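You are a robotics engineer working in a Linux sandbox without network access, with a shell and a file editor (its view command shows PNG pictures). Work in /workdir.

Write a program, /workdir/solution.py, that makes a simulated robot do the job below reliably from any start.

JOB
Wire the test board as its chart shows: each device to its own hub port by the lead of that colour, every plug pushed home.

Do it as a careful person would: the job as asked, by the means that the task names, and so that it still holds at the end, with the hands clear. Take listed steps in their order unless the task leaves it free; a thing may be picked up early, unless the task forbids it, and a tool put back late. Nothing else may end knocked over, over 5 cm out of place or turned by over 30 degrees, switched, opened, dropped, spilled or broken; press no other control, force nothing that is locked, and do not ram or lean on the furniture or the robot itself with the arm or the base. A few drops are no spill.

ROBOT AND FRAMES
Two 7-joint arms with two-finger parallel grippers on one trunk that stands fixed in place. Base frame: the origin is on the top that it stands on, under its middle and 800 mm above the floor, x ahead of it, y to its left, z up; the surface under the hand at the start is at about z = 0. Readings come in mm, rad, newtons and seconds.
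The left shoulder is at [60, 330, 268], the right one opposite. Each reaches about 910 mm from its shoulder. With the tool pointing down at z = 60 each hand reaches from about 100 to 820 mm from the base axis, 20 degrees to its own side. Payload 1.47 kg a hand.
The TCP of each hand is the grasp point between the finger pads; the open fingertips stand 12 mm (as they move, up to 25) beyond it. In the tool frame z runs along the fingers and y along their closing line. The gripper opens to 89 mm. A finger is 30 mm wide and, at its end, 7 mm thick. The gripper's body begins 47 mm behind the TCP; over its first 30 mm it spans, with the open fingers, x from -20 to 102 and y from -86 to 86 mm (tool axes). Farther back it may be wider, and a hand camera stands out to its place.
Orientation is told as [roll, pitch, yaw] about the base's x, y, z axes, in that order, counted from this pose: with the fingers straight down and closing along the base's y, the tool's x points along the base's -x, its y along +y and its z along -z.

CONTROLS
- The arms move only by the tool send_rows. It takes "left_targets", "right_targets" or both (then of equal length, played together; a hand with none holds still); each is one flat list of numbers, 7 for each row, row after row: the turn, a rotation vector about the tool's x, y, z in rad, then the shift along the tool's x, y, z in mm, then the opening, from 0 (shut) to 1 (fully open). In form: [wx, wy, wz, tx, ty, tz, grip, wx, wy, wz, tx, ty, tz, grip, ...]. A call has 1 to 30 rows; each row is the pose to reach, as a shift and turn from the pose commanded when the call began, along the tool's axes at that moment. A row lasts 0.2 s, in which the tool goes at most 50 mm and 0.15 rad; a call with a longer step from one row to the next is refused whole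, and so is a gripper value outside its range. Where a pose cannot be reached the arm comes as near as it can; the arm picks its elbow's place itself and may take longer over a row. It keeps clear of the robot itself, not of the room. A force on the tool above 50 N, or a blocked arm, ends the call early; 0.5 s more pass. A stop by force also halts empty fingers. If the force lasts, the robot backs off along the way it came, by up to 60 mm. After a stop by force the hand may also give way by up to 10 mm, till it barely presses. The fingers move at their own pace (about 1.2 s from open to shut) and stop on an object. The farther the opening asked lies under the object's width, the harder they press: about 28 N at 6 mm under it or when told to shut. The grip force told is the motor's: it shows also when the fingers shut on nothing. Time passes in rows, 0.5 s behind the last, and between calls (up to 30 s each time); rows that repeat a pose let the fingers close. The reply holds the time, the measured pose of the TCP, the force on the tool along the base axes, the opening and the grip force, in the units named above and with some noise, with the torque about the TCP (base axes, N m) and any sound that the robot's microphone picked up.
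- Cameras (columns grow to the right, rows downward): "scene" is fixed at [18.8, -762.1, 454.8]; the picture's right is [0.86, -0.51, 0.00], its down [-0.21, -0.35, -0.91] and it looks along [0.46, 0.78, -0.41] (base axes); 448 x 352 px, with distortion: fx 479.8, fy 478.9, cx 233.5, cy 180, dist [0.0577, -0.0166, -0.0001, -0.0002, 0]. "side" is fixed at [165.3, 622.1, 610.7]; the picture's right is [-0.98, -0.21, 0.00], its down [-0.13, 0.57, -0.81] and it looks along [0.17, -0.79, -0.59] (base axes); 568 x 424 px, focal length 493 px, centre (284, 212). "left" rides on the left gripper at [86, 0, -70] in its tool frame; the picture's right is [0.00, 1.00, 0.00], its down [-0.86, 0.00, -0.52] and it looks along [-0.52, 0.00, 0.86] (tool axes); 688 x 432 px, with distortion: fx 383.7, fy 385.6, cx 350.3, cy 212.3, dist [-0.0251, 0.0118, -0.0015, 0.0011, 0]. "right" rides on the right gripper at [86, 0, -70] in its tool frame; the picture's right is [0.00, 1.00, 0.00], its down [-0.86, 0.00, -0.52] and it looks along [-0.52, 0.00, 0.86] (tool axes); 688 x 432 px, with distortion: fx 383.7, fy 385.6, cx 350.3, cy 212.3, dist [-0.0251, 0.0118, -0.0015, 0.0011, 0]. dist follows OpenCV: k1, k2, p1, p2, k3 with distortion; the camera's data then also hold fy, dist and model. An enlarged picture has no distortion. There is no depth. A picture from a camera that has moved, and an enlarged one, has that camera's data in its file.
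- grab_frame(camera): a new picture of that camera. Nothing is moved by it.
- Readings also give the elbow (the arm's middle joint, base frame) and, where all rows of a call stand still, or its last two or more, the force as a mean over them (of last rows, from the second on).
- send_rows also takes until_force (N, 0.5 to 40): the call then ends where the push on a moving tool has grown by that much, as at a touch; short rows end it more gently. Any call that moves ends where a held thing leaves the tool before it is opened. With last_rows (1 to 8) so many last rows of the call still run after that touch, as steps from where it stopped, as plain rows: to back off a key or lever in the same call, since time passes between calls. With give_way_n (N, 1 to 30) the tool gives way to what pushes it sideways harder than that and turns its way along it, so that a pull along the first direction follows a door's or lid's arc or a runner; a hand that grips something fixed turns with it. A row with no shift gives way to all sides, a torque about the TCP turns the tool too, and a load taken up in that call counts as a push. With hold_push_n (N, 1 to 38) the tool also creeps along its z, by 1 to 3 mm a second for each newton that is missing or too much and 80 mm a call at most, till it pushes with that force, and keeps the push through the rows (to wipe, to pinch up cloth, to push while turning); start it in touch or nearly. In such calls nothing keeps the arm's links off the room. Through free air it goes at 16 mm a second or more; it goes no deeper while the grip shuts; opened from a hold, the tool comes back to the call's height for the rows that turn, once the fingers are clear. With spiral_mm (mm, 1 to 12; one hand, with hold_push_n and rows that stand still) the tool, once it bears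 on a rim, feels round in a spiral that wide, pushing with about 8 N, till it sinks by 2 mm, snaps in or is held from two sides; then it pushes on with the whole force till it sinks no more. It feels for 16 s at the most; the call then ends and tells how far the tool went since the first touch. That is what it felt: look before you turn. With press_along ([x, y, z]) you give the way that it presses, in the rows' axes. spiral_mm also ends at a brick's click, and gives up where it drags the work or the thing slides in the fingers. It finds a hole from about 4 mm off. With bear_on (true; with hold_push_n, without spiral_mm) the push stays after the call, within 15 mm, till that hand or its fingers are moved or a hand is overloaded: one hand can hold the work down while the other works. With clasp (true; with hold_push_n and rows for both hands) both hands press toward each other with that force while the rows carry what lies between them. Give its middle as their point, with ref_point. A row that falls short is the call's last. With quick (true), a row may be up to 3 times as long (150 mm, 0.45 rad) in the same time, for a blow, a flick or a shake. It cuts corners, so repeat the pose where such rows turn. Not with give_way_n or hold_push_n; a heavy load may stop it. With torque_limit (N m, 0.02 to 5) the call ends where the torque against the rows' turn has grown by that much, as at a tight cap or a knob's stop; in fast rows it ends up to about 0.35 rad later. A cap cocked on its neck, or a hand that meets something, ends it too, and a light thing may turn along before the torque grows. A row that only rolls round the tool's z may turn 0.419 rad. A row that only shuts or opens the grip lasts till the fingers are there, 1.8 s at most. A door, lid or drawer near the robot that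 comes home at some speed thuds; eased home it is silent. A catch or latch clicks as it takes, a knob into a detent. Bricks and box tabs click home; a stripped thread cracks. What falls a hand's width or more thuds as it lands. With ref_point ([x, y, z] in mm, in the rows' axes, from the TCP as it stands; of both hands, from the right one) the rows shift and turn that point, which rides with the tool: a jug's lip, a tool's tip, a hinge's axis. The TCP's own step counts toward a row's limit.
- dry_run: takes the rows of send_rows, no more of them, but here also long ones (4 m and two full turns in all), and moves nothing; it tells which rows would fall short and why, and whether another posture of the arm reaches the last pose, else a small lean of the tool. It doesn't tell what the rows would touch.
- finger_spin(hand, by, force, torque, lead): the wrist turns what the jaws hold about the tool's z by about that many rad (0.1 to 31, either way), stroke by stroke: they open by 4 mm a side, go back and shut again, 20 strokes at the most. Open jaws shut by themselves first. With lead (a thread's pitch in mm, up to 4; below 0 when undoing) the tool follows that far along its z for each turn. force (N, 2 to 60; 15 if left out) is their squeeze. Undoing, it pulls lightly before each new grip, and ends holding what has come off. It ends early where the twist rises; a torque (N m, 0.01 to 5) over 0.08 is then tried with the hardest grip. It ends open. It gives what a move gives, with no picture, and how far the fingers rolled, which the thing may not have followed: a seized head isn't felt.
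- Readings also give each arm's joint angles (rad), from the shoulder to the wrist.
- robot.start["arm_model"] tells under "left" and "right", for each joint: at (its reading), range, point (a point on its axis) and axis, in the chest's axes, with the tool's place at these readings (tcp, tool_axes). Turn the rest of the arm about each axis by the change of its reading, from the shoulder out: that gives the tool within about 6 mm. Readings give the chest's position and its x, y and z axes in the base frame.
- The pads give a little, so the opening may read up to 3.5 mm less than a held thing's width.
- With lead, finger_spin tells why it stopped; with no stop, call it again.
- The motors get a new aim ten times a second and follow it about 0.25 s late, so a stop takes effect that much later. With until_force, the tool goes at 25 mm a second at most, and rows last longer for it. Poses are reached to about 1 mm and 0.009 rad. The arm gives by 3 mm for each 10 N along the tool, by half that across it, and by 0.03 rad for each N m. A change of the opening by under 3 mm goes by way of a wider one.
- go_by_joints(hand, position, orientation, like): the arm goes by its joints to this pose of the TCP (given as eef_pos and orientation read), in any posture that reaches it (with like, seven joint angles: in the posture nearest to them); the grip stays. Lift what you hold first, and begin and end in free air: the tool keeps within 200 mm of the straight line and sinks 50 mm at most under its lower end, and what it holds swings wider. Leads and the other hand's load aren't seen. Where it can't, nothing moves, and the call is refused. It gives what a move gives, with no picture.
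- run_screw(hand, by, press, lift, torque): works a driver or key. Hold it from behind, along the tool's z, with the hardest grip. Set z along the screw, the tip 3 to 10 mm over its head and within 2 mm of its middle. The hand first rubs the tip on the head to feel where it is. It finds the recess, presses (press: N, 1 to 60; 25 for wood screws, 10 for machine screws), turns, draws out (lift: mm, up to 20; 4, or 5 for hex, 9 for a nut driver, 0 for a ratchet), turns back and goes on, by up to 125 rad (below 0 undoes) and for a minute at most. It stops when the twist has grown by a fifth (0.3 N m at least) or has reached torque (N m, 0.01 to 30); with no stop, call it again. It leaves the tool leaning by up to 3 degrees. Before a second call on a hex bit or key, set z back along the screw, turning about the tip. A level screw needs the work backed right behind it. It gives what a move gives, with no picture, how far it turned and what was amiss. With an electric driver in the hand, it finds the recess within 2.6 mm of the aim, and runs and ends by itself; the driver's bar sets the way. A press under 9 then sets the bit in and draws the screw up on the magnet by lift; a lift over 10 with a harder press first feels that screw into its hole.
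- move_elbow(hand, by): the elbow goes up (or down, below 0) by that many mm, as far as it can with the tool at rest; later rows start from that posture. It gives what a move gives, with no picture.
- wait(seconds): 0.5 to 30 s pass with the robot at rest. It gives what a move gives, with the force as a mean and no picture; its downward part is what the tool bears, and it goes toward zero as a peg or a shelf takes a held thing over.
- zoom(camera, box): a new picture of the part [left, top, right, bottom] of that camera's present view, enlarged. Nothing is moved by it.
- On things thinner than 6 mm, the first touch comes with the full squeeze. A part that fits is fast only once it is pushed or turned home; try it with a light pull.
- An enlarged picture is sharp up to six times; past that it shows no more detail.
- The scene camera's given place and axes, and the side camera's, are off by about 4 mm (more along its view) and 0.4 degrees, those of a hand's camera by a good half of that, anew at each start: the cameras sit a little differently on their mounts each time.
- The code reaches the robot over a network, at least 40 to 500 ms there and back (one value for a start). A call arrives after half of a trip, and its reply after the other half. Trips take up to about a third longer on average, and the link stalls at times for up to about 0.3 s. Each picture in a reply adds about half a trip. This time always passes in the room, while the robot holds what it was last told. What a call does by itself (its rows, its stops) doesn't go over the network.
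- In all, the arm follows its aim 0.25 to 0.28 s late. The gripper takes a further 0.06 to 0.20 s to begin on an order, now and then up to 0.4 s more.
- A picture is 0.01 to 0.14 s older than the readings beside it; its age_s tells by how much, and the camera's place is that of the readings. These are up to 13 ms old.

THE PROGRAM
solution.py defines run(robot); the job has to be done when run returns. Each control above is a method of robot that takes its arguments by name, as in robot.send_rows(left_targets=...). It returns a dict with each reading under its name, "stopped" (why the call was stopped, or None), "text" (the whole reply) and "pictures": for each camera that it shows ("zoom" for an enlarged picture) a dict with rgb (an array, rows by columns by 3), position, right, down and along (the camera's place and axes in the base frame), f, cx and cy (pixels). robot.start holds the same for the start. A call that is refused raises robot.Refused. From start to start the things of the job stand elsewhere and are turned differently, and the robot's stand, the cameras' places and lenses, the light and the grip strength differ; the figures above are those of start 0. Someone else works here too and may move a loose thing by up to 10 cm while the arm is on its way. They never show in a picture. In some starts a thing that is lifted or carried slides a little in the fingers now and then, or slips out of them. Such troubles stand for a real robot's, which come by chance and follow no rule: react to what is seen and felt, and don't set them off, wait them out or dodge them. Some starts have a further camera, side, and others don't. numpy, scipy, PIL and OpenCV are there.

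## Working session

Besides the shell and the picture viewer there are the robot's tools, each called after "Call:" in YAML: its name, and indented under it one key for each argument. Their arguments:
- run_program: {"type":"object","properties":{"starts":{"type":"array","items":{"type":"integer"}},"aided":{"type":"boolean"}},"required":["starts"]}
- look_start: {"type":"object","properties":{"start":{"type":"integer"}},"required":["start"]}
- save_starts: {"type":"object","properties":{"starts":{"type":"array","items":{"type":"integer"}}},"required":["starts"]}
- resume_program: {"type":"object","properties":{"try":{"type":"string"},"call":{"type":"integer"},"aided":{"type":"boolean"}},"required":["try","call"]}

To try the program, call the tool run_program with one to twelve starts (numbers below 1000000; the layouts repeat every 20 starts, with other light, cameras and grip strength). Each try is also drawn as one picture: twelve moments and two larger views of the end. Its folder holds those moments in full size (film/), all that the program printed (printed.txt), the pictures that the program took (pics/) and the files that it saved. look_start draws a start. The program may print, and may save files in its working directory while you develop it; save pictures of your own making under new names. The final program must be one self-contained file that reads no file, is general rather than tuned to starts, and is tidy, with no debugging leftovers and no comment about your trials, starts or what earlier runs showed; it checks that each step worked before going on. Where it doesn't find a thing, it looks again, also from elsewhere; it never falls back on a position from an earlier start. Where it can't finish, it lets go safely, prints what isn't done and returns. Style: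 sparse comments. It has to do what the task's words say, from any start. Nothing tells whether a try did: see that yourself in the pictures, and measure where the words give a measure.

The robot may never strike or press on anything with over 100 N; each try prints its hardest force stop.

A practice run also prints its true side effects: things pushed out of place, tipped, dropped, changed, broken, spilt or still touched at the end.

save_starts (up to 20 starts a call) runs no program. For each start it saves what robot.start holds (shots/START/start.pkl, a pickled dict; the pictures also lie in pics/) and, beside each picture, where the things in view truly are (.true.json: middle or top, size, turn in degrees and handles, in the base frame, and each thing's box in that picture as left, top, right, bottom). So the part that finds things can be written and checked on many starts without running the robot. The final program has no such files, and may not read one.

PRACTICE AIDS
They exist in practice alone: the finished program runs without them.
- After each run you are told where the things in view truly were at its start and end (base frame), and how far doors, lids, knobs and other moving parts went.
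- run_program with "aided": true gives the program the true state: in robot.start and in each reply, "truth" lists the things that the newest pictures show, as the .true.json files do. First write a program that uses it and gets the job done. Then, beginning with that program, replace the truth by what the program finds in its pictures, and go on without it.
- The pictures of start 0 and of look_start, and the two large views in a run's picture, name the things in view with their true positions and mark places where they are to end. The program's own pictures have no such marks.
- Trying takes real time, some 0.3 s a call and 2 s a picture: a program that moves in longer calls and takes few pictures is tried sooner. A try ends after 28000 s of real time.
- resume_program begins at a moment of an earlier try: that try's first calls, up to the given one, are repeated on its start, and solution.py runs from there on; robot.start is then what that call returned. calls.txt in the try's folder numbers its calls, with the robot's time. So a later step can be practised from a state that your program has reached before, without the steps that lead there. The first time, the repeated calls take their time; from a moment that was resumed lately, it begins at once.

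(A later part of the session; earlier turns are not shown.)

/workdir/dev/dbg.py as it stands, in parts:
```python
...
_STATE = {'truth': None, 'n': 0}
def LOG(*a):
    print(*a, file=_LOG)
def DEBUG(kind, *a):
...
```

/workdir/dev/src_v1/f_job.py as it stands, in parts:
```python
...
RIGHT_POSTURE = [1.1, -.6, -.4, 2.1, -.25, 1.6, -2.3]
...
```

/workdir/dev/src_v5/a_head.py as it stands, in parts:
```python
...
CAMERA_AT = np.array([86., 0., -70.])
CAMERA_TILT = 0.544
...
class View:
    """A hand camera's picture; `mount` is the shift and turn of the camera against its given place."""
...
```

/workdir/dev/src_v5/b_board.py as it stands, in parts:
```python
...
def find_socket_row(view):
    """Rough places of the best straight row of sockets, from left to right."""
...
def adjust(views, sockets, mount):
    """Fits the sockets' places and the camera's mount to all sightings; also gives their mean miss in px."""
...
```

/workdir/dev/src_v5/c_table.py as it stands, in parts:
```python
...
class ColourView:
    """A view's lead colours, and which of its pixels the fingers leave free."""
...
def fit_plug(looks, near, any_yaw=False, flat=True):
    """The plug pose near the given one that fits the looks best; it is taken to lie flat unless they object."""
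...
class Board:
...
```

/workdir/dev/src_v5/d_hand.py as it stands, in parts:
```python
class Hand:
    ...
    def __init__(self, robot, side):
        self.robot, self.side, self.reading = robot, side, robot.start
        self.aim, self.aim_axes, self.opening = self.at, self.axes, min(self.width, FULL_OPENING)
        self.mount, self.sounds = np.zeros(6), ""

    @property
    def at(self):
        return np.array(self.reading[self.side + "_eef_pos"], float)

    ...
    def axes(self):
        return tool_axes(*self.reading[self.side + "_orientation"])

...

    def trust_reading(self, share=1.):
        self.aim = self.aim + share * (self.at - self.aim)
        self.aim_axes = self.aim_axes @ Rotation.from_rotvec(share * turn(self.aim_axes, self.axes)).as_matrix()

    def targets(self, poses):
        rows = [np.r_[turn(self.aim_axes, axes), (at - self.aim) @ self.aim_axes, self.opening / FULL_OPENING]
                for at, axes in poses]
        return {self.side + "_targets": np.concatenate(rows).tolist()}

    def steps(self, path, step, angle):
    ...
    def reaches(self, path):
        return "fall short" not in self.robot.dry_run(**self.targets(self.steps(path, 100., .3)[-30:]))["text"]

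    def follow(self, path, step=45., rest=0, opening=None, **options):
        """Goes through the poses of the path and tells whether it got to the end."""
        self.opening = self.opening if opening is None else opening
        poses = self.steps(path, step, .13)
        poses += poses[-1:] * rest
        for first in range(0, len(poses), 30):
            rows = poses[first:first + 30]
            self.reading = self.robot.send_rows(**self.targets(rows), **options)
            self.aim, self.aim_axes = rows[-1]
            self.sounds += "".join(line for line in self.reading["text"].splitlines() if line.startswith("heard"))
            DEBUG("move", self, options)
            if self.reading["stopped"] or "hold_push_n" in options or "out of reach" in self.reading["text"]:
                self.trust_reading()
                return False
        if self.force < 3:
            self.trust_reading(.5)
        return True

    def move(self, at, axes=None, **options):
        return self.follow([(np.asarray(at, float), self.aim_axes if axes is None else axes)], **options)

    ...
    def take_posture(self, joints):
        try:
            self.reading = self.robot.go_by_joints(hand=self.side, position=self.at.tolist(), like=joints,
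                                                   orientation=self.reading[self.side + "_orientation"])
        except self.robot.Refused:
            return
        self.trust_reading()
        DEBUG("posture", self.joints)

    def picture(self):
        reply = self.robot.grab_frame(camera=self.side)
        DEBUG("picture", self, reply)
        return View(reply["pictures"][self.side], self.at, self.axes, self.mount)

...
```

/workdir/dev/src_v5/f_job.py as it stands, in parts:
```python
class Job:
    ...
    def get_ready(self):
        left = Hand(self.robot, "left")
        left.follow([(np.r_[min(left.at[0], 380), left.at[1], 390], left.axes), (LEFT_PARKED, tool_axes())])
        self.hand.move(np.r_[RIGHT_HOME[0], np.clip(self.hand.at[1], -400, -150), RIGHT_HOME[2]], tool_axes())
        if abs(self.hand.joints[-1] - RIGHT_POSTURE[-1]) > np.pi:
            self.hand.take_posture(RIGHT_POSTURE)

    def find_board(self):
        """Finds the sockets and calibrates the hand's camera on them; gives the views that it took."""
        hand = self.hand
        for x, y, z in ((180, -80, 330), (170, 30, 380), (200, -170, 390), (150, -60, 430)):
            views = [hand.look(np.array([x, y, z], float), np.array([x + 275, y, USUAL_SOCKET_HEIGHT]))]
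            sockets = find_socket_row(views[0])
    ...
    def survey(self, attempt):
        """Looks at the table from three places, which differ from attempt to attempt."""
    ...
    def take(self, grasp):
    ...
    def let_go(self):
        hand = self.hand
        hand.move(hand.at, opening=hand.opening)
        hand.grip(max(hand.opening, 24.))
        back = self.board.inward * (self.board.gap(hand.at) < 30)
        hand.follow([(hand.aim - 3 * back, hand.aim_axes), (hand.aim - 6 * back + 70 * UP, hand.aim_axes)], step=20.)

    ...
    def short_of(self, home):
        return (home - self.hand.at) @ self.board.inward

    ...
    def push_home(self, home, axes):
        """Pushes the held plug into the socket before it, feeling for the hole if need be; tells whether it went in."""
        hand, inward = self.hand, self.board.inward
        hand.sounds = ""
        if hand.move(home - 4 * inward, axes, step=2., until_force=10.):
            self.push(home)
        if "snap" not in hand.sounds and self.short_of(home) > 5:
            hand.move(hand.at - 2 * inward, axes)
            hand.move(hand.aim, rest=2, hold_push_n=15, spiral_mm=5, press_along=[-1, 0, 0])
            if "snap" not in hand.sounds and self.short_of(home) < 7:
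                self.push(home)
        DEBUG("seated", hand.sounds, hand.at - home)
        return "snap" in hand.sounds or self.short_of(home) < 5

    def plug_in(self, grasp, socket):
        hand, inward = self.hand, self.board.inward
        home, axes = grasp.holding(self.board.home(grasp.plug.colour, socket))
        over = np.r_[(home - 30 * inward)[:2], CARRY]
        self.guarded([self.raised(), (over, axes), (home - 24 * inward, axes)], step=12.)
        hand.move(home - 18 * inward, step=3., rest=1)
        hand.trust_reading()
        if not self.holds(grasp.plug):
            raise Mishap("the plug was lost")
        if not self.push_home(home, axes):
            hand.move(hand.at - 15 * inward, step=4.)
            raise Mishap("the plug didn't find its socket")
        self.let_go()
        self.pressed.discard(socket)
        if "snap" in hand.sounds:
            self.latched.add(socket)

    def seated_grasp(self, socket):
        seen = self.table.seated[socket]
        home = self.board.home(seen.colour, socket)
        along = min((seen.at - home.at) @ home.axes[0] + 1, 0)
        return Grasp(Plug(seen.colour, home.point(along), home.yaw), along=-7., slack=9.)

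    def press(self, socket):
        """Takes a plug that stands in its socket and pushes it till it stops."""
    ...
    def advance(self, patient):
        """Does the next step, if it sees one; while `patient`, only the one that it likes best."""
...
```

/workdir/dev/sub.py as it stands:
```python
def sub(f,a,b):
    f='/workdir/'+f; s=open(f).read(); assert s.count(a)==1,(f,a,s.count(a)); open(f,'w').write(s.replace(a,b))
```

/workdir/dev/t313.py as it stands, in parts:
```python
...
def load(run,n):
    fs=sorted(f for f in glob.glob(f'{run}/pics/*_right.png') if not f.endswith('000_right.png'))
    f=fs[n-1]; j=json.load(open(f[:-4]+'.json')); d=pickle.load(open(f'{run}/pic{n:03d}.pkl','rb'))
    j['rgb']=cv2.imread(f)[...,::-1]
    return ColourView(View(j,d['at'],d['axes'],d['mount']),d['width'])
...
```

View /workdir/runs/023_start419/film.png

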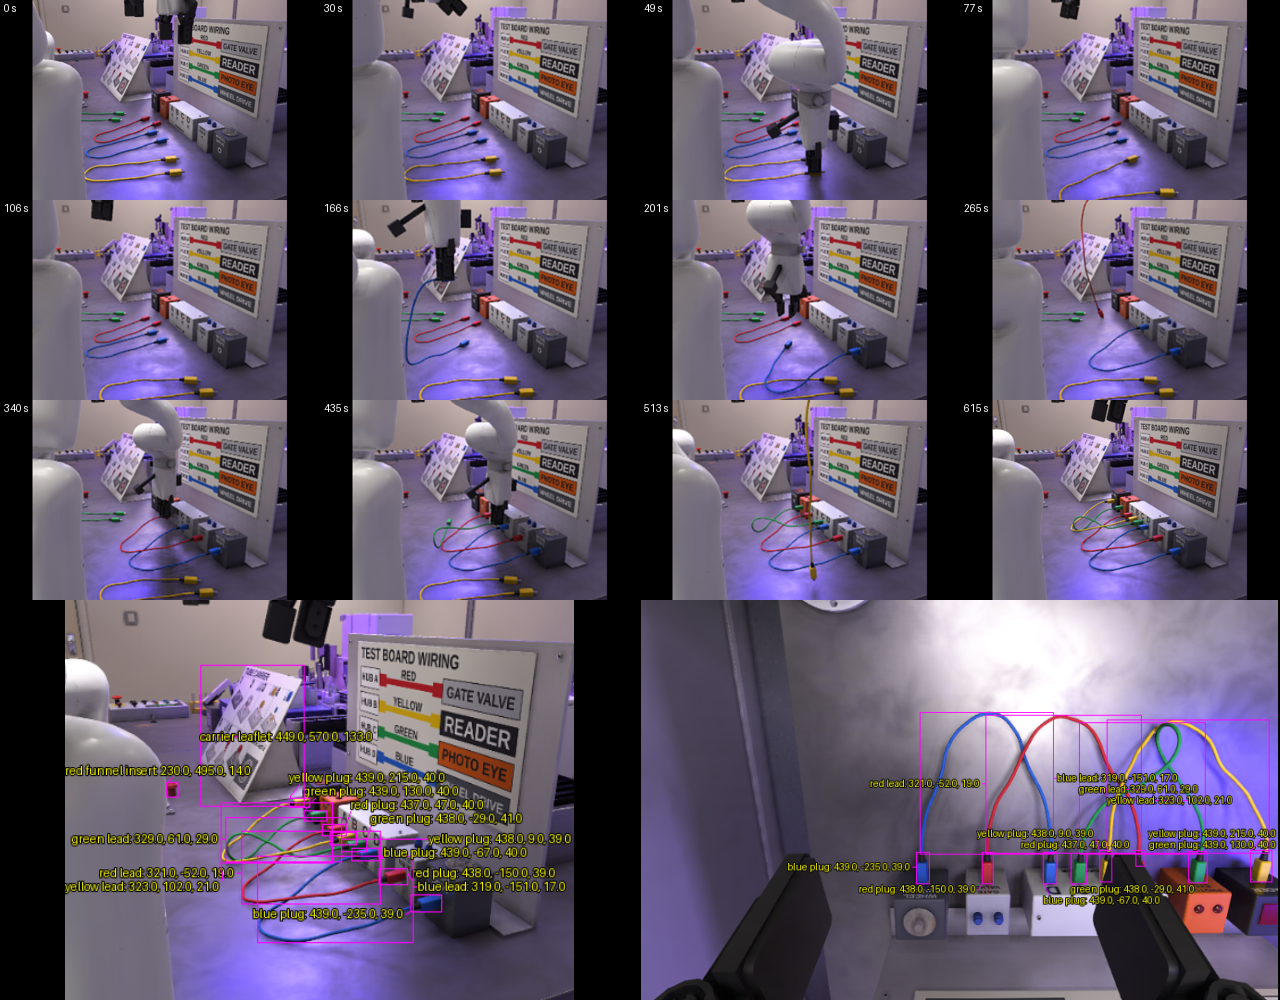

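```bash
cd /workdir; ls runs/023_start419 runs/023_start419/film; ls runs/023_start419/pics | tail -8; grep -h '^seated' runs/0{14,17,18,20}_*/log.txt | python3 -c "
import sys,re,numpy as np
X=[];n=0
for l in sys.stdin:
    if 'snap' not in l: n+=1; print(l.strip()); continue
    X.append([float(v) for v in re.search(r'\[(.*)\]',l)[1].split()])
X=np.array(X); print(len(X),n,np.percentile(X[:,0],[0,1,5,25,50,75,95,100]))
"; grep -B4 '^seated' runs/020_start317/log.txt | cut -c1-330 | head -40
```

```text
runs/023_start419:
calls.txt
film
film.png
pics
printed.txt
solution.py

runs/023_start419/film:
00_0s.png
01_30s.png
02_49s.png
03_77s.png
04_106s.png
05_166s.png
06_201s.png
07_265s.png
08_340s.png
09_435s.png
10_513s.png
11_615s.png
262_right.json
262_right.png
275_right.json
275_right.png
278_right.json
278_right.png
280_right.json
280_right.png
seated  [-7.86  0.69 -0.75]
seated  [-7.08  1.19  1.2 ]
seated  [-6.27  0.79  0.53]
seated  [-7.79  2.19 -3.3 ]
seated  [-0.31  0.12  2.77]
seated  [-2.72  0.96  7.59]
seated  [-3.12  1.14  0.57]
seated  [-1.98  0.29 -3.85]
seated  [-2.35 -0.11 -3.68]
seated  [ 0.79  0.15 -4.61]
seated  [-3.95  1.79 -3.25]
276 11 [-2.93   -1.37   -0.6475  0.1425  0.565   0.97    1.5025  3.29  ]
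   mv 153.7 r [ 417.2 -117.1   63.8] rpy [ 0. -0. -0.] err [ 0.2 -0.4  0.7] [ 0. -3.  1.] F [-0.6  0.9 -0.1] w 13.9  
   mv 155.9 r [ 431.2 -117.2   63.8] rpy [ 0.  0. -0.] err [-2.2 -0.  -0. ] [-0.  2.  2.] F [-0.5 -0.8  0.4] w 13.9 {'until_force': 10.0} ["stopped in row 7 (right hand): the force on the tool changed by as much as was asked; the commanded pose now lies on the row's line, as far along as the tool got"]
   mv 156.7 r [ 427.  -117.2   63.8] rpy [ 0. -0. -0.] err [ 0.5  0.1 -0.2] [ 0. -4.  2.] F [ 0.3 -1.   2. ] w 13.9  
   mv 161.7 r [ 427.3 -117.1   63.7] rpy [0.   0.04 0.01] err [ 8.9 -0.5  1. ] [ -3.  44. -13.] F [-1.  -0.3  1.1] w 13.9 {'hold_push_n': 15, 'spiral_mm': 5, 'press_along': [-1, 0, 0]} ['the right tool went since the first touch: [6.9, -0.5, 0.9]', 'heard: snap', 'stopped in row 3 (right hand): it sank and bears again, or is hel
seated heard: snap [ 0.95 -0.44  0.88]
--
   mv 194.1 r [ 410.8 -284.9   62.9] rpy [ 0.    0.   -0.01] err [ 0.   0.1 -0.8] [ 0. -0.  8.] F [-0.1  0.1 -0.5] w 13.9 {'until_force': 4.0} 
   mv 195.3 r [ 416.8 -285.    62.9] rpy [ 0.   -0.   -0.01] err [ 0.1 -0.3  0.5] [ 0. -2.  4.] F [-0.5  0.4 -0.2] w 13.9  
   mv 197.3 r [ 430.8 -285.    62.9] rpy [0. 0. 0.] err [-1.6 -0.2 -0.3] [ 0.  2. -3.] F [-5.2  1.   3.6] w 13.9 {'until_force': 10.0} 
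   mv 199.3 r [ 442.8 -285.    62.9] rpy [-0.    0.01  0.  ] err [-6.6 -0.1 -0.4] [ 2. 10. -1.] F [-15.5  -0.7   9.7] w 13.9 {'until_force': 25.0} ['heard: snap']
seated heard: snap [ 1.44 -0.12 -0.35]
--
   mv 277.5 r [ 411.4 -200.1   64.5] rpy [ 0. -0.  0.] err [-0.2  0.2 -0.5] [-0. -4. -1.] F [ 0.7 -0.1 -1.2] w 14.0 {'until_force': 4.0} 
   mv 278.9 r [ 417.4 -200.1   64.5] rpy [ 0.   -0.01  0.  ] err [ 0.4 -0.3  0.9] [-0. -3. -1.] F [-0.3 -0.6 -0.2] w 14.0  
   mv 280.9 r [ 431.4 -200.1   64.5] rpy [ 0.    0.01 -0.  ] err [-1.9  0.1  0. ] [-0.  9.  1.] F [-3.8 -0.8  3. ] w 14.0 {'until_force': 10.0} 
   mv 282.9 r [ 443.4 -200.1   64.5] rpy [-0.    0.02  0.  ] err [-6.5  0.2 -0.2] [ 2. 16. -3.] F [-15.6  -2.2  11. ] w 14.0 {'until_force': 25.0} ['heard: snap']
seated heard: snap [ 1.51  0.19 -0.19]
--
   mv 313.5 r [410.9  -3.2  63.4] rpy [-0.  0. -0.] err [ 0.2 -0.3  0.3] [2. 0. 1.] F [-0.2 -0.3 -1.1] w 13.9 {'until_force': 4.0} 
   mv 314.7 r [416.9  -3.2  63.4] rpy [-0.  0. -0.] err [0.4 0.  0.4] [1. 0. 1.] F [-0.1  0.5 -0.2] w 13.9  
   mv 316.7 r [430.9  -3.3  63.4] rpy [-0.    0.01 -0.  ] err [-2.4  0.2 -0.2] [ 4.  5. -0.] F [-5.6 -0.9  2.3] w 13.9 {'until_force': 10.0} 
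   mv 318.7 r [442.9  -3.3  63.4] rpy [-0.01  0.01  0.  ] err [-7.6  0.3  0. ] [ 7. 12. -1.] F [-14.3  -5.2   6.2] w 13.9 {'until_force': 25.0} ['heard: snap']
seated heard: snap [0.37 0.26 0.04]
--
   mv 400.2 r [410.4 -79.2  64.5] rpy [-0.   -0.   -0.01] err [-0.7 -0.1 -0.8] [ 4. -4.  4.] F [ 0.4  0.  -0.6] w 14.2 {'until_force': 4.0} 
   mv 401.6 r [416.4 -79.2  64.5] rpy [-0. -0. -0.] err [0.2 0.3 1. ] [ 2. -2. -0.] F [0.7 0.6 0. ] w 14.2  
   mv 403.6 r [430.4 -79.2  64.5] rpy [ 0.01  0.01 -0.  ] err [-2.4 -0.1 -0. ] [-5.  8.  1.] F [-5.2 -0.7  1.7] w 14.2 {'until_force': 10.0} 
   mv 405.6 r [442.4 -79.2  64.5] rpy [-0.    0.01  0.  ] err [-7.5  0.1 -0. ] [ 2. 14. -1.] F [-15.3  -2.8   7.7] w 14.2 {'until_force': 25.0} ['heard: snap']
seated heard: snap [ 0.53  0.09 -0.03]
--
   mv 434.7 r [409.9  79.7  64.8] rpy [ 0.  0. -0.] err [ 1.7 -1.1 -1.7] [0. 0. 1.] F [ 0.7 -0.3 -0.3] w 13.8 {'until_force': 4.0} 
   mv 435.9 r [415.9  79.7  64.8] rpy [-0.  0. -0.] err [-0.3  0.2 -1. ] [2. 0. 0.] F [-0.2  0.1 -0.3] w 13.8  
   mv 438.1 r [429.9  79.7  64.8] rpy [-0.    0.01  0.  ] err [-2.9  0.1  0.2] [ 2.  9. -1.] F [-5.6  0.9 -2.5] w 13.8 {'until_force': 10.0} 
   mv 440.1 r [441.9  79.7  64.8] rpy [-0.01  0.01  0.  ] err [-8.3  0.3  0.2] [ 5. 14. -3.] F [-14.8  -5.7   4.6] w 13.8 {'until_force': 25.0} ['heard: snap']
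seated heard: snap [-0.31  0.34  0.15]
--
   mv 530.3 r [410.1 -41.2  62.8] rpy [0. 0. 0.] err [-0.5 -0.8 -0.8] [-0. -0. -1.] F [0.8 0.7 0.8] w 13.9 {'until_force': 4.0} 
   mv 531.6 r [416.1 -41.2  62.8] rpy [0. 0. 0.] err [ 0.6  0.2 -0.7] [-0.  0. -1.] F [ 0.1 -0.1 -0.1] w 13.9  
   mv 533.6 r [430.1 -41.2  62.8] rpy [-0.    0.01  0.  ] err [-2.2  0.1 -0. ] [ 4.  7. -1.] F [-5.9 -1.7  0.4] w 13.9 {'until_force': 10.0} 
   mv 535.8 r [442.1 -41.2  62.8] rpy [-0.01  0.01  0.  ] err [-7.5  0.1 -0.1] [ 7. 14. -4.] F [-13.2  -2.5   5.3] w 13.9 {'until_force': 25.0} ['heard: snap']
```

```bash
cd /workdir; python3 - <<'E'
import glob,pickle,numpy as np,collections
np.set_printoptions(suppress=True,precision=2,linewidth=200)
X=[];shown=0
for d in sorted(glob.glob('runs/01[0-8]_*')):
    fs=sorted(glob.glob(d+'/pic*.pkl'))
    if not fs: continue
    hist=collections.defaultdict(list)
    for f in fs:
        t=pickle.load(open(f,'rb')).get('truth')
        for th in t or []:
            if th['name'].endswith('plug') and th['centre'][2]>33 and th['centre'][0]>425:
                if not shown: print(th); shown=1
                hist[th['name'],round(th['centre'][1]/10)].append((th['centre'][0],th['centre'][2]))
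    for k,v in hist.items():
        X.append((v[-1][0],v[-1][1],v[0][0],min(a for a,b in v),d[5:],k))
X.sort()
print(len(X))
for x in X[:25]: print(x)
print(np.percentile([x[0] for x in X],[5,25,50,75,95,100]))
E
```

```text
{'name': 'green plug', 'centre': [439.0, -79.0, 40.0], 'size': [14.0, 14.0, 52.0], 'yaw': -90.0, 'tilt': 90, 'foot_top_z': [33.0, 47.0]}
351
(437.0, 40.0, 439.0, 437.0, '015_start136', ('yellow plug', -9))
(438.0, 38.0, 438.0, 438.0, '017_start216', ('blue plug', -34))
(438.0, 39.0, 434.0, 434.0, '018_start228', ('red plug', -20))
(438.0, 39.0, 438.0, 438.0, '010_start12', ('blue plug', -12))
(438.0, 39.0, 438.0, 438.0, '010_start12', ('yellow plug', -4))
(438.0, 39.0, 438.0, 438.0, '010_start16', ('blue plug', -34))
(438.0, 39.0, 438.0, 438.0, '010_start16', ('green plug', -13))
(438.0, 39.0, 438.0, 438.0, '010_start16', ('yellow plug', -9))
(438.0, 39.0, 438.0, 438.0, '010_start18', ('blue plug', -12))
(438.0, 39.0, 438.0, 438.0, '010_start18', ('green plug', -8))
(438.0, 39.0, 438.0, 438.0, '010_start19', ('red plug', 5))
(438.0, 39.0, 438.0, 438.0, '010_start19', ('yellow plug', 1))
(438.0, 39.0, 438.0, 438.0, '013_start102', ('blue plug', -28))
(438.0, 39.0, 438.0, 438.0, '013_start102', ('red plug', -20))
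(438.0, 39.0, 438.0, 438.0, '013_start111', ('yellow plug', -4))
(438.0, 39.0, 438.0, 438.0, '014_start123', ('green plug', -8))
(438.0, 39.0, 438.0, 438.0, '014_start125', ('blue plug', -28))
(438.0, 39.0, 438.0, 438.0, '014_start125', ('blue plug', -12))
(438.0, 39.0, 438.0, 438.0, '014_start125', ('green plug', -8))
(438.0, 39.0, 438.0, 438.0, '014_start129', ('yellow plug', -4))
(438.0, 39.0, 438.0, 438.0, '017_start203', ('yellow plug', -4))
(438.0, 39.0, 438.0, 438.0, '017_start205', ('yellow plug', 16))
(438.0, 39.0, 438.0, 438.0, '017_start216', ('red plug', -5))
(438.0, 39.0, 438.0, 438.0, '018_start228', ('blue plug', -28))
(438.0, 39.0, 439.0, 438.0, '010_start18', ('red plug', 0))
[438. 439. 439. 439. 439. 439.]
```

```bash
cd /workdir; python3 - <<'E'
import glob,pickle
for f in sorted(glob.glob('runs/015_start136/pic*.pkl')):
    t=pickle.load(open(f,'rb')).get('truth')
    print(f[-7:-4],[(th['centre'],th['yaw'],th['tilt']) for th in t or [] if th['name']=='yellow plug' and abs(th['centre'][1]+91)<8])
E
grep -n 'STEP\|MISHAP\|seat? yellow 3\|  pic\|heard' runs/015_start136/log.txt | cut -c1-200 | head -120
```

```text
001 [([439.0, -91.0, 40.0], -90.0, 90)]
002 [([439.0, -91.0, 40.0], -90.0, 90)]
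003 [([439.0, -91.0, 40.0], -90.0, 90)]
004 [([439.0, -91.0, 40.0], -90.0, 90)]
005 [([439.0, -91.0, 40.0], -90.0, 90)]
006 [([439.0, -91.0, 40.0], -90.0, 90)]
007 [([439.0, -91.0, 40.0], -90.0, 90)]
008 [([439.0, -91.0, 40.0], -90.0, 90)]
009 [([439.0, -91.0, 40.0], -90.0, 90)]
010 [([439.0, -91.0, 40.0], -90.0, 90)]
011 [([439.0, -91.0, 40.0], -90.0, 90)]
012 [([439.0, -91.0, 40.0], -90.0, 90)]
013 [([439.0, -91.0, 40.0], -90.0, 90)]
014 [([439.0, -91.0, 40.0], -90.0, 90)]
015 [([439.0, -91.0, 40.0], -90.0, 90)]
016 [([439.0, -91.0, 40.0], -90.0, 90)]
017 [([439.0, -91.0, 40.0], -90.0, 90)]
018 [([439.0, -91.0, 40.0], -90.0, 90)]
019 [([439.0, -91.0, 40.0], -90.0, 90)]
020 [([439.0, -91.0, 40.0], -90.0, 90)]
021 [([439.0, -91.0, 40.0], -90.0, 90)]
022 [([437.0, -90.0, 40.0], -93.0, 90)]
023 [([437.0, -90.0, 40.0], -93.0, 90)]
024 [([437.0, -90.0, 40.0], -93.0, 90)]
025 [([437.0, -90.0, 40.0], -93.0, 90)]
026 [([437.0, -90.0, 40.0], -93.0, 90)]
027 [([437.0, -90.0, 40.0], -93.0, 90)]
028 [([437.0, -90.0, 40.0], -93.0, 90)]
029 [([437.0, -90.0, 40.0], -93.0, 90)]
030 [([437.0, -90.0, 40.0], -93.0, 90)]
031 [([437.0, -90.0, 40.0], -93.0, 90)]
032 [([437.0, -90.0, 40.0], -93.0, 90)]
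033 [([437.0, -90.0, 40.0], -93.0, 90)]
034 [([437.0, -90.0, 40.0], -93.0, 90)]
035 [([437.0, -90.0, 40.0], -93.0, 90)]
036 [([437.0, -90.0, 40.0], -93.0, 90)]
2:   pic 1 None [ 1.12 -0.79 -0.56  2.13 -0.23  1.93 -2.46] cpu 1.3
4:   pic 2 None [ 1.21 -0.62 -0.24  2.16 -0.01  1.67 -2.13] cpu 1.7
6:   pic 3 None [ 1.24  0.03 -0.31  1.58  0.23  1.69 -2.2 ] cpu 1.9
9:seat? yellow 3 0.86 [-0.12 -0.63 -0.5 ]
17:   pic 4 None [ 1.24  0.03 -0.31  1.59  0.23  1.68 -2.21] cpu 5.7
19:   pic 5 None [ 1.23 -0.63 -0.26  2.16 -0.02  1.68 -2.12] cpu 5.8
21:   pic 6 None [ 1.13 -0.79 -0.57  2.13 -0.23  1.93 -2.45] cpu 5.9
24:seat? yellow 3 0.86 [-0.38 -0.5   0.38]
31:STEP second ('red',) None
33:   pic 7 None [ 1.21 -0.61 -0.6   2.04 -0.17  1.83 -2.44] cpu 9.0
35:   pic 8 None [ 1.31 -0.43 -0.32  2.02 -0.    1.61 -2.12] cpu 9.1
37:   pic 9 None [ 1.25  0.29 -0.38  1.28  0.31  1.76 -2.24] cpu 9.2
40:seat? yellow 3 0.84 [-0.12 -0.25  0.12]
47:STEP second ('red',) None
48:STEP draw red [307.42 -70.37   7.  ] -14 False
51:   pic 10 None [ 2.06 -0.74 -1.23  2.57 -0.82  1.05 -2.96] cpu 13.6
63:   pic 11 None [ 1.4  -0.94 -0.67  2.11 -0.33  1.99 -2.25] cpu 13.8
65:   pic 12 None [ 1.53 -0.68 -0.44  2.15 -0.13  1.69 -1.97] cpu 13.9
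67:   pic 13 None [ 1.59  0.04 -0.68  1.6   0.24  1.68 -2.22] cpu 14.0
70:seat? yellow 3 0.86 [-0.   -0.51 -0.12]
77:STEP second ('red',) [ 293.86 -115.21    7.  ]
80:   pic 14 None [ 1.73 -0.69 -0.99  2.7  -0.69  0.99 -2.9 ] cpu 17.1
89:   mv 633.8 r [442.4 -53.7  64.2] rpy [0.   0.01 0.01] err [-7.7  0.5 -0.6] [ 0. 14. -5.] F [-17.   -2.1   6.8] w 13.8 {'until_force': 25.0} ['heard: snap', 'stops so far: 1, the hardest at 54 N']
90:seated heard: snap [ 0.34  0.55 -0.56]
95:   pic 15 None [ 2.21  0.12 -1.36  1.59  0.32  1.71 -2.29] cpu 17.3
97:   pic 16 None [ 1.88 -0.84 -0.61  2.15 -0.29  1.75 -1.74] cpu 17.4
100:   pic 17 None [ 0.85 -0.7  -0.43  2.14 -0.14  1.9  -2.62] cpu 17.5
103:seat? yellow 3 0.85 [-0.   -0.63 -0.25]
110:STEP first ('green',) None
112:   pic 18 None [ 0.92 -0.53 -0.42  2.05 -0.07  1.81 -2.58] cpu 20.7
114:   pic 19 None [ 1.03 -0.41 -0.11  2.02  0.08  1.62 -2.21] cpu 20.8
116:   pic 20 None [ 1.02  0.27 -0.09  1.29  0.24  1.74 -2.19] cpu 20.9
119:seat? yellow 3 0.83 [-0.75 -0.25  0.88]
126:STEP first ('green',) None
127:STEP draw green [284.95  -1.44   7.  ] 4 False
130:   pic 21 None [ 1.01 -0.07 -0.04  2.44 -0.01  0.77 -2.23] cpu 24.5
141:   mv 688.1 r [280.   59.3 370. ] rpy [-0.01  0.27  0.01] err [-2.8  2.3 -1.2] [ 8.  1. -5.] F [-0.9  0.1 -0.1] w 88.7  ['heard: pop', 'stops so far: 1, the hardest at 54 N']
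142:   pic 22 None [ 0.94  0.04  0.    1.58  0.21  1.69 -2.2 ] cpu 24.7
144:   pic 23 None [ 0.95 -0.58 -0.07  2.13  0.08  1.7  -2.25] cpu 24.8
146:   pic 24 None [ 0.85 -0.7  -0.43  2.14 -0.13  1.89 -2.63] cpu 24.9
149:seat? yellow 3 0.86 [-2.14  0.76  0.5 ]
156:STEP second ('yellow',) [335.51 103.84   7.  ]
159:   pic 25 None [ 0.73  0.27  0.29  2.03 -0.1   0.86 -3.03] cpu 28.6
168:   mv 722.0 r [442.1 114.1  64.1] rpy [-0.    0.02  0.  ] err [-7.7  0.7 -0.3] [ 4. 18. -3.] F [-13.9  -4.4   2. ] w 14.2 {'until_force': 25.0} ['heard: snap', 'stops so far: 1, the hardest at 54 
169:seated heard: snap [ 0.29  0.66 -0.26]
174:   pic 26 None [ 0.7   0.03  0.24  1.59  0.21  1.68 -2.19] cpu 28.8
176:   pic 27 None [ 0.73 -0.6   0.07  2.16  0.15  1.69 -2.34] cpu 28.9
178:   pic 28 None [ 0.65 -0.65 -0.31  2.15 -0.08  1.87 -2.73] cpu 29.0
181:seat? yellow 3 0.86 [-2.64  0.91  1.5 ]
188:STEP first ('green',) [267.42  71.23   7.  ]
191:   pic 29 None [ 0.92  0.07  0.18  2.27 -0.02  0.81 -2.39] cpu 31.9
205:   mv 813.9 r [ 443.4 -129.7   64. ] rpy [-0.    0.02  0.  ] err [-7.2  0.6 -0.4] [ 3. 16. -2.] F [-18.1  -0.7   7.5] w 14.0 {'until_force': 25.0} ['heard: snap', 'stops so far: 1, the hardest at 
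206:seated heard: snap [ 0.77  0.64 -0.45]
211:   pic 30 None [ 0.59 -0.65 -0.28  2.15 -0.07  1.87 -2.76] cpu 32.3
213:   pic 31 None [ 0.71 -0.59  0.08  2.15  0.15  1.7  -2.36] cpu 32.4
215:   pic 32 None [ 0.75  0.03  0.19  1.59  0.21  1.68 -2.2 ] cpu 32.5
218:seat? yellow 3 0.86 [-2.03  0.63  0.75]
225:STEP second ('green',) [314.15   6.5    7.  ]
228:   pic 33 None [ 2.51 -0.6  -1.51  2.34 -0.73  0.99 -2.92] cpu 34.3
237:   mv 854.1 r [443.   29.3  64.4] rpy [-0.01  0.01 -0.  ] err [-8.6  0.5 -0.3] [ 5. 12.  1.] F [-12.8  -3.7   6. ] w 13.9 {'until_force': 25.0} ['heard: snap', 'stops so far: 1, the hardest at 54 
238:seated heard: snap [-0.59  0.55 -0.29]
243:   pic 34 None [ 2.73 -0.49 -1.43  1.6  -0.23  1.68 -1.83] cpu 34.5
245:   pic 35 None [ 2.03 -0.92 -0.66  2.13 -0.37  1.79 -1.64] cpu 34.6
248:   pic 36 None [ 0.86 -0.7  -0.43  2.13 -0.14  1.89 -2.62] cpu 34.7
251:seat? yellow 3 0.85 [-2.16  0.51  0.38]
```

```bash
cd /workdir; cat > dev/t23.py <<'E'
import glob,cv2,numpy as np,json,sys
src=''.join(open(f).read() for f in sorted(glob.glob('/workdir/src/*.py')))
exec(src); DEBUG=lambda *a:None
np.set_printoptions(suppress=True,precision=1,linewidth=200)
def view(f,mount=np.zeros(6)):
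    j=json.load(open(f[:-4]+'.json')); j['rgb']=cv2.imread(f)[...,::-1]
    C=np.array([j['right'],j['down'],j['along']]); s,c=np.sin(CAMERA_TILT),np.cos(CAMERA_TILT)
    tool=C.T@np.array([[0,1,0],[-c,0,-s],[-s,0,c]])
    return View(j,np.array(j['position'])-tool@CAMERA_AT,tool,mount)
def setup(run):
    fs=sorted(f for f in glob.glob(f'{run}/pics/*_right.png') if not f.endswith('000_right.png'))
    vs=[view(f) for f in fs[:8]]
    sockets=find_socket_row(vs[0]); mount=np.zeros(6)
    for _ in range(2): sockets,mount,counts,miss=adjust(vs,sockets,mount)
    return fs,Board(sockets),mount
CH={'red':(2,6),'yellow':(3,0),'green':(4,1),'blue':(5,7)}
if __name__=='__main__':
    fs,board,mount=setup(sys.argv[1]); print(board.sockets)
    vs=[view(f,mount) for f in fs]
    hi=[i for i in range(9,len(vs)) if abs(vs[i].tool_at[2]-370)<8]
    for k in range(0,len(hi),3):
        looks=[ColourView(vs[i],89) for i in hi[k:k+3]]
        o=[]
        for colour,pair in CH.items():
            for s in pair:
                home=board.home(colour,s); p=fit_plug(looks,home,flat=False); d=home.axes@(p.at-home.at)
                if p.match>.4 and abs(d[0])<11: o.append('%s%d %.1f %.1f (%.1f)'%(colour[0],s,d[0],d[2],d[0]+d[2]/2))
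        print(fs[hi[k]][-13:-10],' | '.join(o))
E
python3 dev/t23.py runs/023_start419
```

```text
[[ 454.7  215.2   40.1]
 [ 454.8  130.2   40.1]
 [ 454.9   47.2   40.2]
 [ 454.9    9.2   40.1]
 [ 455.   -28.8   40.2]
 [ 455.   -66.8   40.2]
 [ 455.1 -149.7   40.2]
 [ 455.3 -234.9   40.2]]
026 
050 
074 
104 b7 0.6 -1.2 (-0.0)
126 b5 -1.3 1.9 (-0.3) | b7 0.4 -1.5 (-0.4)
154 r6 -0.6 -1.1 (-1.2) | b5 -0.5 0.8 (-0.1) | b7 0.4 -1.4 (-0.3)
177 r2 -1.7 0.6 (-1.4) | r6 -0.7 -1.0 (-1.2) | b5 -0.5 0.5 (-0.2) | b7 0.5 -1.2 (-0.1)
206 r2 -2.3 1.0 (-1.8) | r6 -0.5 -0.9 (-0.9) | g4 -0.9 2.1 (0.2) | b5 -0.5 1.2 (0.1) | b7 0.3 -1.2 (-0.4)
227 r2 -1.2 0.1 (-1.2) | r6 -0.9 -1.0 (-1.4) | g4 -1.6 2.4 (-0.4) | g1 -0.9 0.5 (-0.6) | b5 -1.0 1.0 (-0.5) | b7 0.6 -1.5 (-0.1)
254 r2 -1.4 -0.5 (-1.6) | r6 -1.1 -0.8 (-1.5) | y3 -0.5 -1.1 (-1.1) | g4 -1.1 1.6 (-0.3) | g1 -0.9 -0.1 (-0.9) | b5 -1.4 1.6 (-0.6) | b7 0.5 -1.1 (-0.0)
275 r2 -2.1 1.4 (-1.4) | r6 -0.9 -0.6 (-1.2) | y3 -0.9 0.1 (-0.8) | y0 1.8 1.4 (2.4) | g4 -1.6 2.1 (-0.6) | g1 -0.5 0.2 (-0.4) | b5 -1.0 1.5 (-0.3) | b7 0.3 -1.0 (-0.2)
```

```bash
cd /workdir; cat runs/0*/log.txt | grep -o "heard: [^']*'" | sort | uniq -c; grep -c 'pop' runs/0*/log.txt | grep -v ':0'; for f in $(grep -l 'pop' runs/0*/log.txt); do echo "== $f"; grep -B7 'pop' $f | grep -v '^seat?' | cut -c1-230 | tail -26; done | head -150
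```

```text
      3 heard: pop'
    573 heard: snap'
     16 heard: thud'
runs/015_start136/log.txt:1
runs/017_start203/log.txt:1
runs/017_start209/log.txt:1
== runs/015_start136/log.txt
   mv 669.5 r [289.6  -0.5  30.5] rpy [ 0.  -0.   0.1] err [-0.2  0.6  1. ] [-0. -4. -6.] F [-0.7  0.7  1.5] w 22.5 {'until_force': 3.0} ['stops so far: 1, the hardest at 54 N']
   mv 671.1 r [289.5  -0.2  31. ] rpy [0.   0.01 0.1 ] err [0.  0.2 0.5] [ 0.  9. -3.] F [0.7 0.  0. ] w 14.1  ['stops so far: 1, the hardest at 54 N']
   mv 678.2 r [258.5 110.5  91.5] rpy [-0.   -0.01  0.37] err [ 12.  -39.2   3.3] [  4.  -5. 133.] F [ 4.3 -1.5 -0.9] w 14.1 {'until_force': 7.0} ['stops so far: 1, the hardest at 54 N', "stopped in row 9 (right hand): the force o
   mv 681.8 r [270.5  71.3  32.5] rpy [ 0.01 -0.01  0.36] err [0.8 2.3 0.4] [-13.  -4.   8.] F [ 3.  -0.3  0.4] w 14.1 {'until_force': 3.0} ['stops so far: 1, the hardest at 54 N', "stopped in row 8 (right hand): the force on the 
   mv 682.8 r [271.3  73.6  32.9] rpy [ 0.01 -0.01  0.36] err [-0.5 -0.2  0.8] [-0.  0. -0.] F [ 3.2 -0.5  0.6] w 14.1  ['stops so far: 1, the hardest at 54 N']
   mv 684.1 r [271.3  73.6  32.9] rpy [ 0.   -0.01  0.36] err [-0.1 -0.1  0.7] [ 7.  4. -4.] F [4.2 0.5 0.9] w 24.0  ['stops so far: 1, the hardest at 54 N']
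   mv 685.9 r [271.3  73.6 102.9] rpy [ 0.   -0.    0.36] err [ 0.  -1.4  0.8] [ 9.  6. -4.] F [ 5.2  0.8 -0.9] w 23.4  ['stops so far: 1, the hardest at 54 N']
   mv 688.1 r [280.   59.3 370. ] rpy [-0.01  0.27  0.01] err [-2.8  2.3 -1.2] [ 8.  1. -5.] F [-0.9  0.1 -0.1] w 88.7  ['heard: pop', 'stops so far: 1, the hardest at 54 N']
== runs/017_start203/log.txt
   mv 750.5 r [432.9 -78.5 158.7] rpy [ 0. -0. -0.] err [-0.1  1.1 -1.6] [-3. -2.  0.] F [-0.6  0.1  0.2] w 22.3  
   pic 72 None [ 0.47  0.02  0.12  2.23 -0.    0.89 -2.54] cpu 59.5
close g 0.00 [0 0 0] -0 -> g 0.85 [-1  1  0] -1
   mv 752.5 r [432.4 -78.  113.7] rpy [ 0.  0. -0.] err [-0.6  1.1  0.7] [-3. -0.  1.] F [-0.4  0.9  0.4] w 22.3  
   mv 755.0 r [432.4 -78.   75.7] rpy [ 0. -0. -0.] err [-0.1 -0.1 -0.1] [-3. -2.  0.] F [0.2 0.3 0.9] w 22.3 {'until_force': 3.0} 
   mv 756.5 r [432.4 -78.   63.7] rpy [-0.01  0.   -0.  ] err [-0.1  0.2 -0.6] [8. 3. 0.] F [0.4 1.2 0.7] w 22.3 {'until_force': 3.0} 
   mv 758.3 r [432.3 -77.9  63.4] rpy [-0.01  0.   -0.  ] err [-0.7 -1.  -0. ] [6. 2. 2.] F [-1.1 -1.6  1.3] w 14.0  
   mv 761.4 r [410.  -78.4  63.4] rpy [-0.01  0.   -0.  ] err [0.3 0.6 0.2] [ 1.  1. -1.] F [ 0.3  0.1 -0.4] w 14.0 {'until_force': 20.0} ['heard: pop']
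== runs/017_start209/log.txt
   mv 1213.8 r [ 433.3 -200.5  158.9] rpy [0. 0. 0.] err [-3.  -1.4  1.6] [ 0.  0. -3.] F [ 0.5 -0.2 -0.6] w 23.1  
   pic 114 None [ 0.73 -0.18 -0.39  2.43 -0.09  0.88 -2.74] cpu 116.7
close r 0.00 [0 0 0] 0 -> r 0.84 [0 0 0] -0
   mv 1216.2 r [ 432.6 -200.2  113.9] rpy [0. 0. 0.] err [-0.2  0.   0.2] [ 0.  2. -1.] F [-0.2 -0.2 -0.2] w 23.1  
   mv 1218.8 r [ 432.6 -200.2   75.9] rpy [0. 0. 0.] err [ 0.1 -0.8  0.5] [ 0.  2. -1.] F [-0.6  1.  -0.8] w 23.1 {'until_force': 3.0} 
   mv 1220.7 r [ 432.6 -200.2   63.9] rpy [ 0.    0.   -0.01] err [-0.   0.8 -0.4] [-0. -0.  6.] F [ 0.1 -0.2 -0.3] w 23.1 {'until_force': 3.0} 
   mv 1222.4 r [ 432.6 -199.8   63.7] rpy [ 0.    0.   -0.01] err [-0.2 -0.1 -0.2] [-0. -0.  3.] F [-0.2  0.9  0.6] w 13.9  
   mv 1225.9 r [ 410.5 -199.9   63.6] rpy [ 0.    0.   -0.01] err [-0.  -0.4  0.1] [-0.  0.  2.] F [ 0.1 -0.5  0.3] w 13.9 {'until_force': 20.0} ['heard: pop']
```

```bash
cd /workdir; python3 - <<'E'
exec(open('/workdir/dev/sub.py').read())
sub('src/d_hand.py','''        self.mount, self.sounds = np.zeros(6), ""
''','''        self.mount, self.snapped, self.popped = np.zeros(6), False, False
''')
sub('src/d_hand.py','''    def trust_reading(self, share=1.):
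''','''    def listen(self, reply):
        """Notes whether a plug was heard to snap in or to pop out."""
        sounds = "".join(line for line in reply["text"].splitlines() if line.startswith("heard"))
        self.snapped |= "snap" in sounds
        self.popped |= "pop" in sounds
        return reply

    def trust_reading(self, share=1.):
''')
sub('src/d_hand.py','''        return "fall short" not in self.robot.dry_run(**self.targets(self.steps(path, 100., .3)[-30:]))["text"]
''','''        reply = self.listen(self.robot.dry_run(**self.targets(self.steps(path, 100., .3)[-30:])))
        return "fall short" not in reply["text"]
''')
sub('src/d_hand.py','''            self.reading = self.robot.send_rows(**self.targets(rows), **options)
            self.aim, self.aim_axes = rows[-1]
            self.sounds += "".join(line for line in self.reading["text"].splitlines() if line.startswith("heard"))
''','''            self.reading = self.listen(self.robot.send_rows(**self.targets(rows), **options))
            self.aim, self.aim_axes = rows[-1]
''')
sub('src/d_hand.py','''            self.reading = self.robot.go_by_joints(hand=self.side, position=self.at.tolist(), like=joints,
                                                   orientation=self.reading[self.side + "_orientation"])
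''','''            self.reading = self.listen(self.robot.go_by_joints(hand=self.side, position=self.at.tolist(), like=joints,
                                                               orientation=self.reading[self.side + "_orientation"]))
''')
sub('src/d_hand.py','''        reply = self.robot.grab_frame(camera=self.side)
''','''        reply = self.listen(self.robot.grab_frame(camera=self.side))
''')
sub('src/f_job.py','''        hand.sounds = ""
''','''        hand.snapped = False
''')
sub('src/f_job.py','''        if "snap" not in hand.sounds and self.short_of(home) > 5:
''','''        if not hand.snapped and self.short_of(home) > 5:
''')
sub('src/f_job.py','''            if "snap" not in hand.sounds and self.short_of(home) < 7:
''','''            if not hand.snapped and self.short_of(home) < 7:
''')
sub('src/f_job.py','''        DEBUG("seated", hand.sounds, hand.at - home)
        return "snap" in hand.sounds or self.short_of(home) < 5
''','''        DEBUG("seated", "snap" * hand.snapped, hand.at - home)
        return hand.snapped or self.short_of(home) < 5
''')
sub('src/f_job.py','''        if "snap" in hand.sounds:
''','''        if hand.snapped:
''')
sub('src/f_job.py','''                hand.take_posture(RIGHT_POSTURE)
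        for colour, pair in self.chart.items():
''','''                hand.take_posture(RIGHT_POSTURE)
        # A plug that has popped may stand out too little to be seen, so all of them are in doubt.
        if hand.popped:
            self.latched.clear()
            hand.popped = False
        for colour, pair in self.chart.items():
''')
E
grep -n 'sounds' src/*.py dev/dbg.py dev/x*.py
cat > dev/x5.py <<'E'
def run(robot):
    import glob, os, re
    start = re.search(r'start(\d+)', os.getcwd()).group(1)
    old = [d for d in sorted(glob.glob('/workdir/runs/*_start%s' % start)) if glob.glob(d + '/table*.pkl') and d != os.getcwd()][0]
    job = Job(robot)
    job.board = Board(_pickle.load(open(sorted(glob.glob(old + '/table*.pkl'))[0], 'rb'))['sockets'])
    job.hand.mount = _pickle.load(open(sorted(glob.glob(old + '/pic*.pkl'))[-1], 'rb'))['mount']
    job.chart = {'red':(2,6),'yellow':(3,0),'green':(4,1),'blue':(5,7)}
    hand = job.hand
    def truth(tag):
        hand.picture()
        LOG('TRUTH', tag, [(t['centre'], t['yaw']) for t in _STATE['truth'] if t['name'] == 'blue plug'])
    while len(job.latched) < 2:
        job.survey(0); job.advance(True)
    for socket in (7, 5):
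        job.survey(0)
        LOG('LATCHED', job.latched)
        grasp = job.take(job.seated_grasp(socket))
        hand.trust_reading()
        start = hand.aim.copy()
        for k in range(1, 40):
            hand.move(start - .4 * k * job.board.inward, rest=1)
            hand.aim = start - .4 * k * job.board.inward
            if hand.popped: break
        job.let_go()
        truth('popped')
        job.survey(0)
        LOG('LATCHED', job.latched, list(job.table.seated))
        while set(job.table.seated) - job.latched:
            hand.snapped = False
            s = min(set(job.table.seated) - job.latched)
            job.press(s)
            LOG('SNAP', s, hand.snapped)
            truth('pressed')
E
python3 dev/build.py dev dev/x5.py
```

```text
src/d_hand.py:41:        sounds = "".join(line for line in reply["text"].splitlines() if line.startswith("heard"))
src/d_hand.py:42:        self.snapped |= "snap" in sounds
src/d_hand.py:43:        self.popped |= "pop" in sounds
1325 lines
```

Call:
resume_program:
  try: "020_start317"
  call: 20
  aided: true

```text
start 317: the program ran to its end; ended at 316 s after 158 calls; force stops 0; side effects: none; picture: runs/024_start317/film.png
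truly, at the start (base frame, mm): green lead middle [144.0, 66.0, 3.0]; green plug middle [257.0, 130.0, 7.0], turned -75.0 degrees; green plug middle [274.0, 68.0, 7.0], turned -75.0 degrees; red lead middle [291.0, 31.0, 3.0]; red plug middle [407.0, 97.0, 7.0], turned -79.0 degrees; red plug middle [419.0, 34.0, 7.0], turned -79.0 degrees; blue lead middle [263.0, -222.0, 3.0]; blue plug middle [346.0, -122.0, 7.0], turned -56.0 degrees; blue plug middle [384.0, -174.0, 7.0], turned -55.0 degrees; yellow lead middle [153.0, -195.0, 4.0]; yellow plug middle [267.0, -132.0, 7.0], turned -76.0 degrees; yellow plug middle [284.0, -200.0, 7.0], turned -78.0 degrees; blue chip capsule middle [162.0, 215.0, 6.0], turned 180.0 degrees; brass ballast ring middle [172.0, 265.0, 6.0], turned 180.0 degrees
truly, at the end (base frame, mm): green lead middle [144.0, 66.0, 3.0]; green plug middle [257.0, 130.0, 7.0], turned -75.0 degrees; green plug middle [274.0, 68.0, 7.0], turned -75.0 degrees; red lead middle [291.0, 31.0, 3.0]; red plug middle [407.0, 97.0, 7.0], turned -79.0 degrees; red plug middle [419.0, 34.0, 7.0], turned -79.0 degrees; blue lead middle [312.0, -202.0, 21.0]; blue plug middle [421.0, -290.0, 7.0], turned 96.0 degrees; blue plug middle [424.0, -128.0, 8.0], turned 18.0 degrees; yellow lead middle [212.0, -288.0, 3.0]; yellow plug middle [273.0, -134.0, 7.0], turned -39.0 degrees; carrier leaflet middle [449.0, 520.0, 133.0], turned -90.0 degrees; blue chip capsule middle [162.0, 215.0, 6.0], turned 180.0 degrees; brass ballast ring middle [172.0, 265.0, 6.0], turned 180.0 degrees; red funnel insert middle [230.0, 445.0, 14.0], turned 180.0 degrees; numbered carrier body middle [168.0, 442.0, 15.0], turned -160.0 degrees
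```

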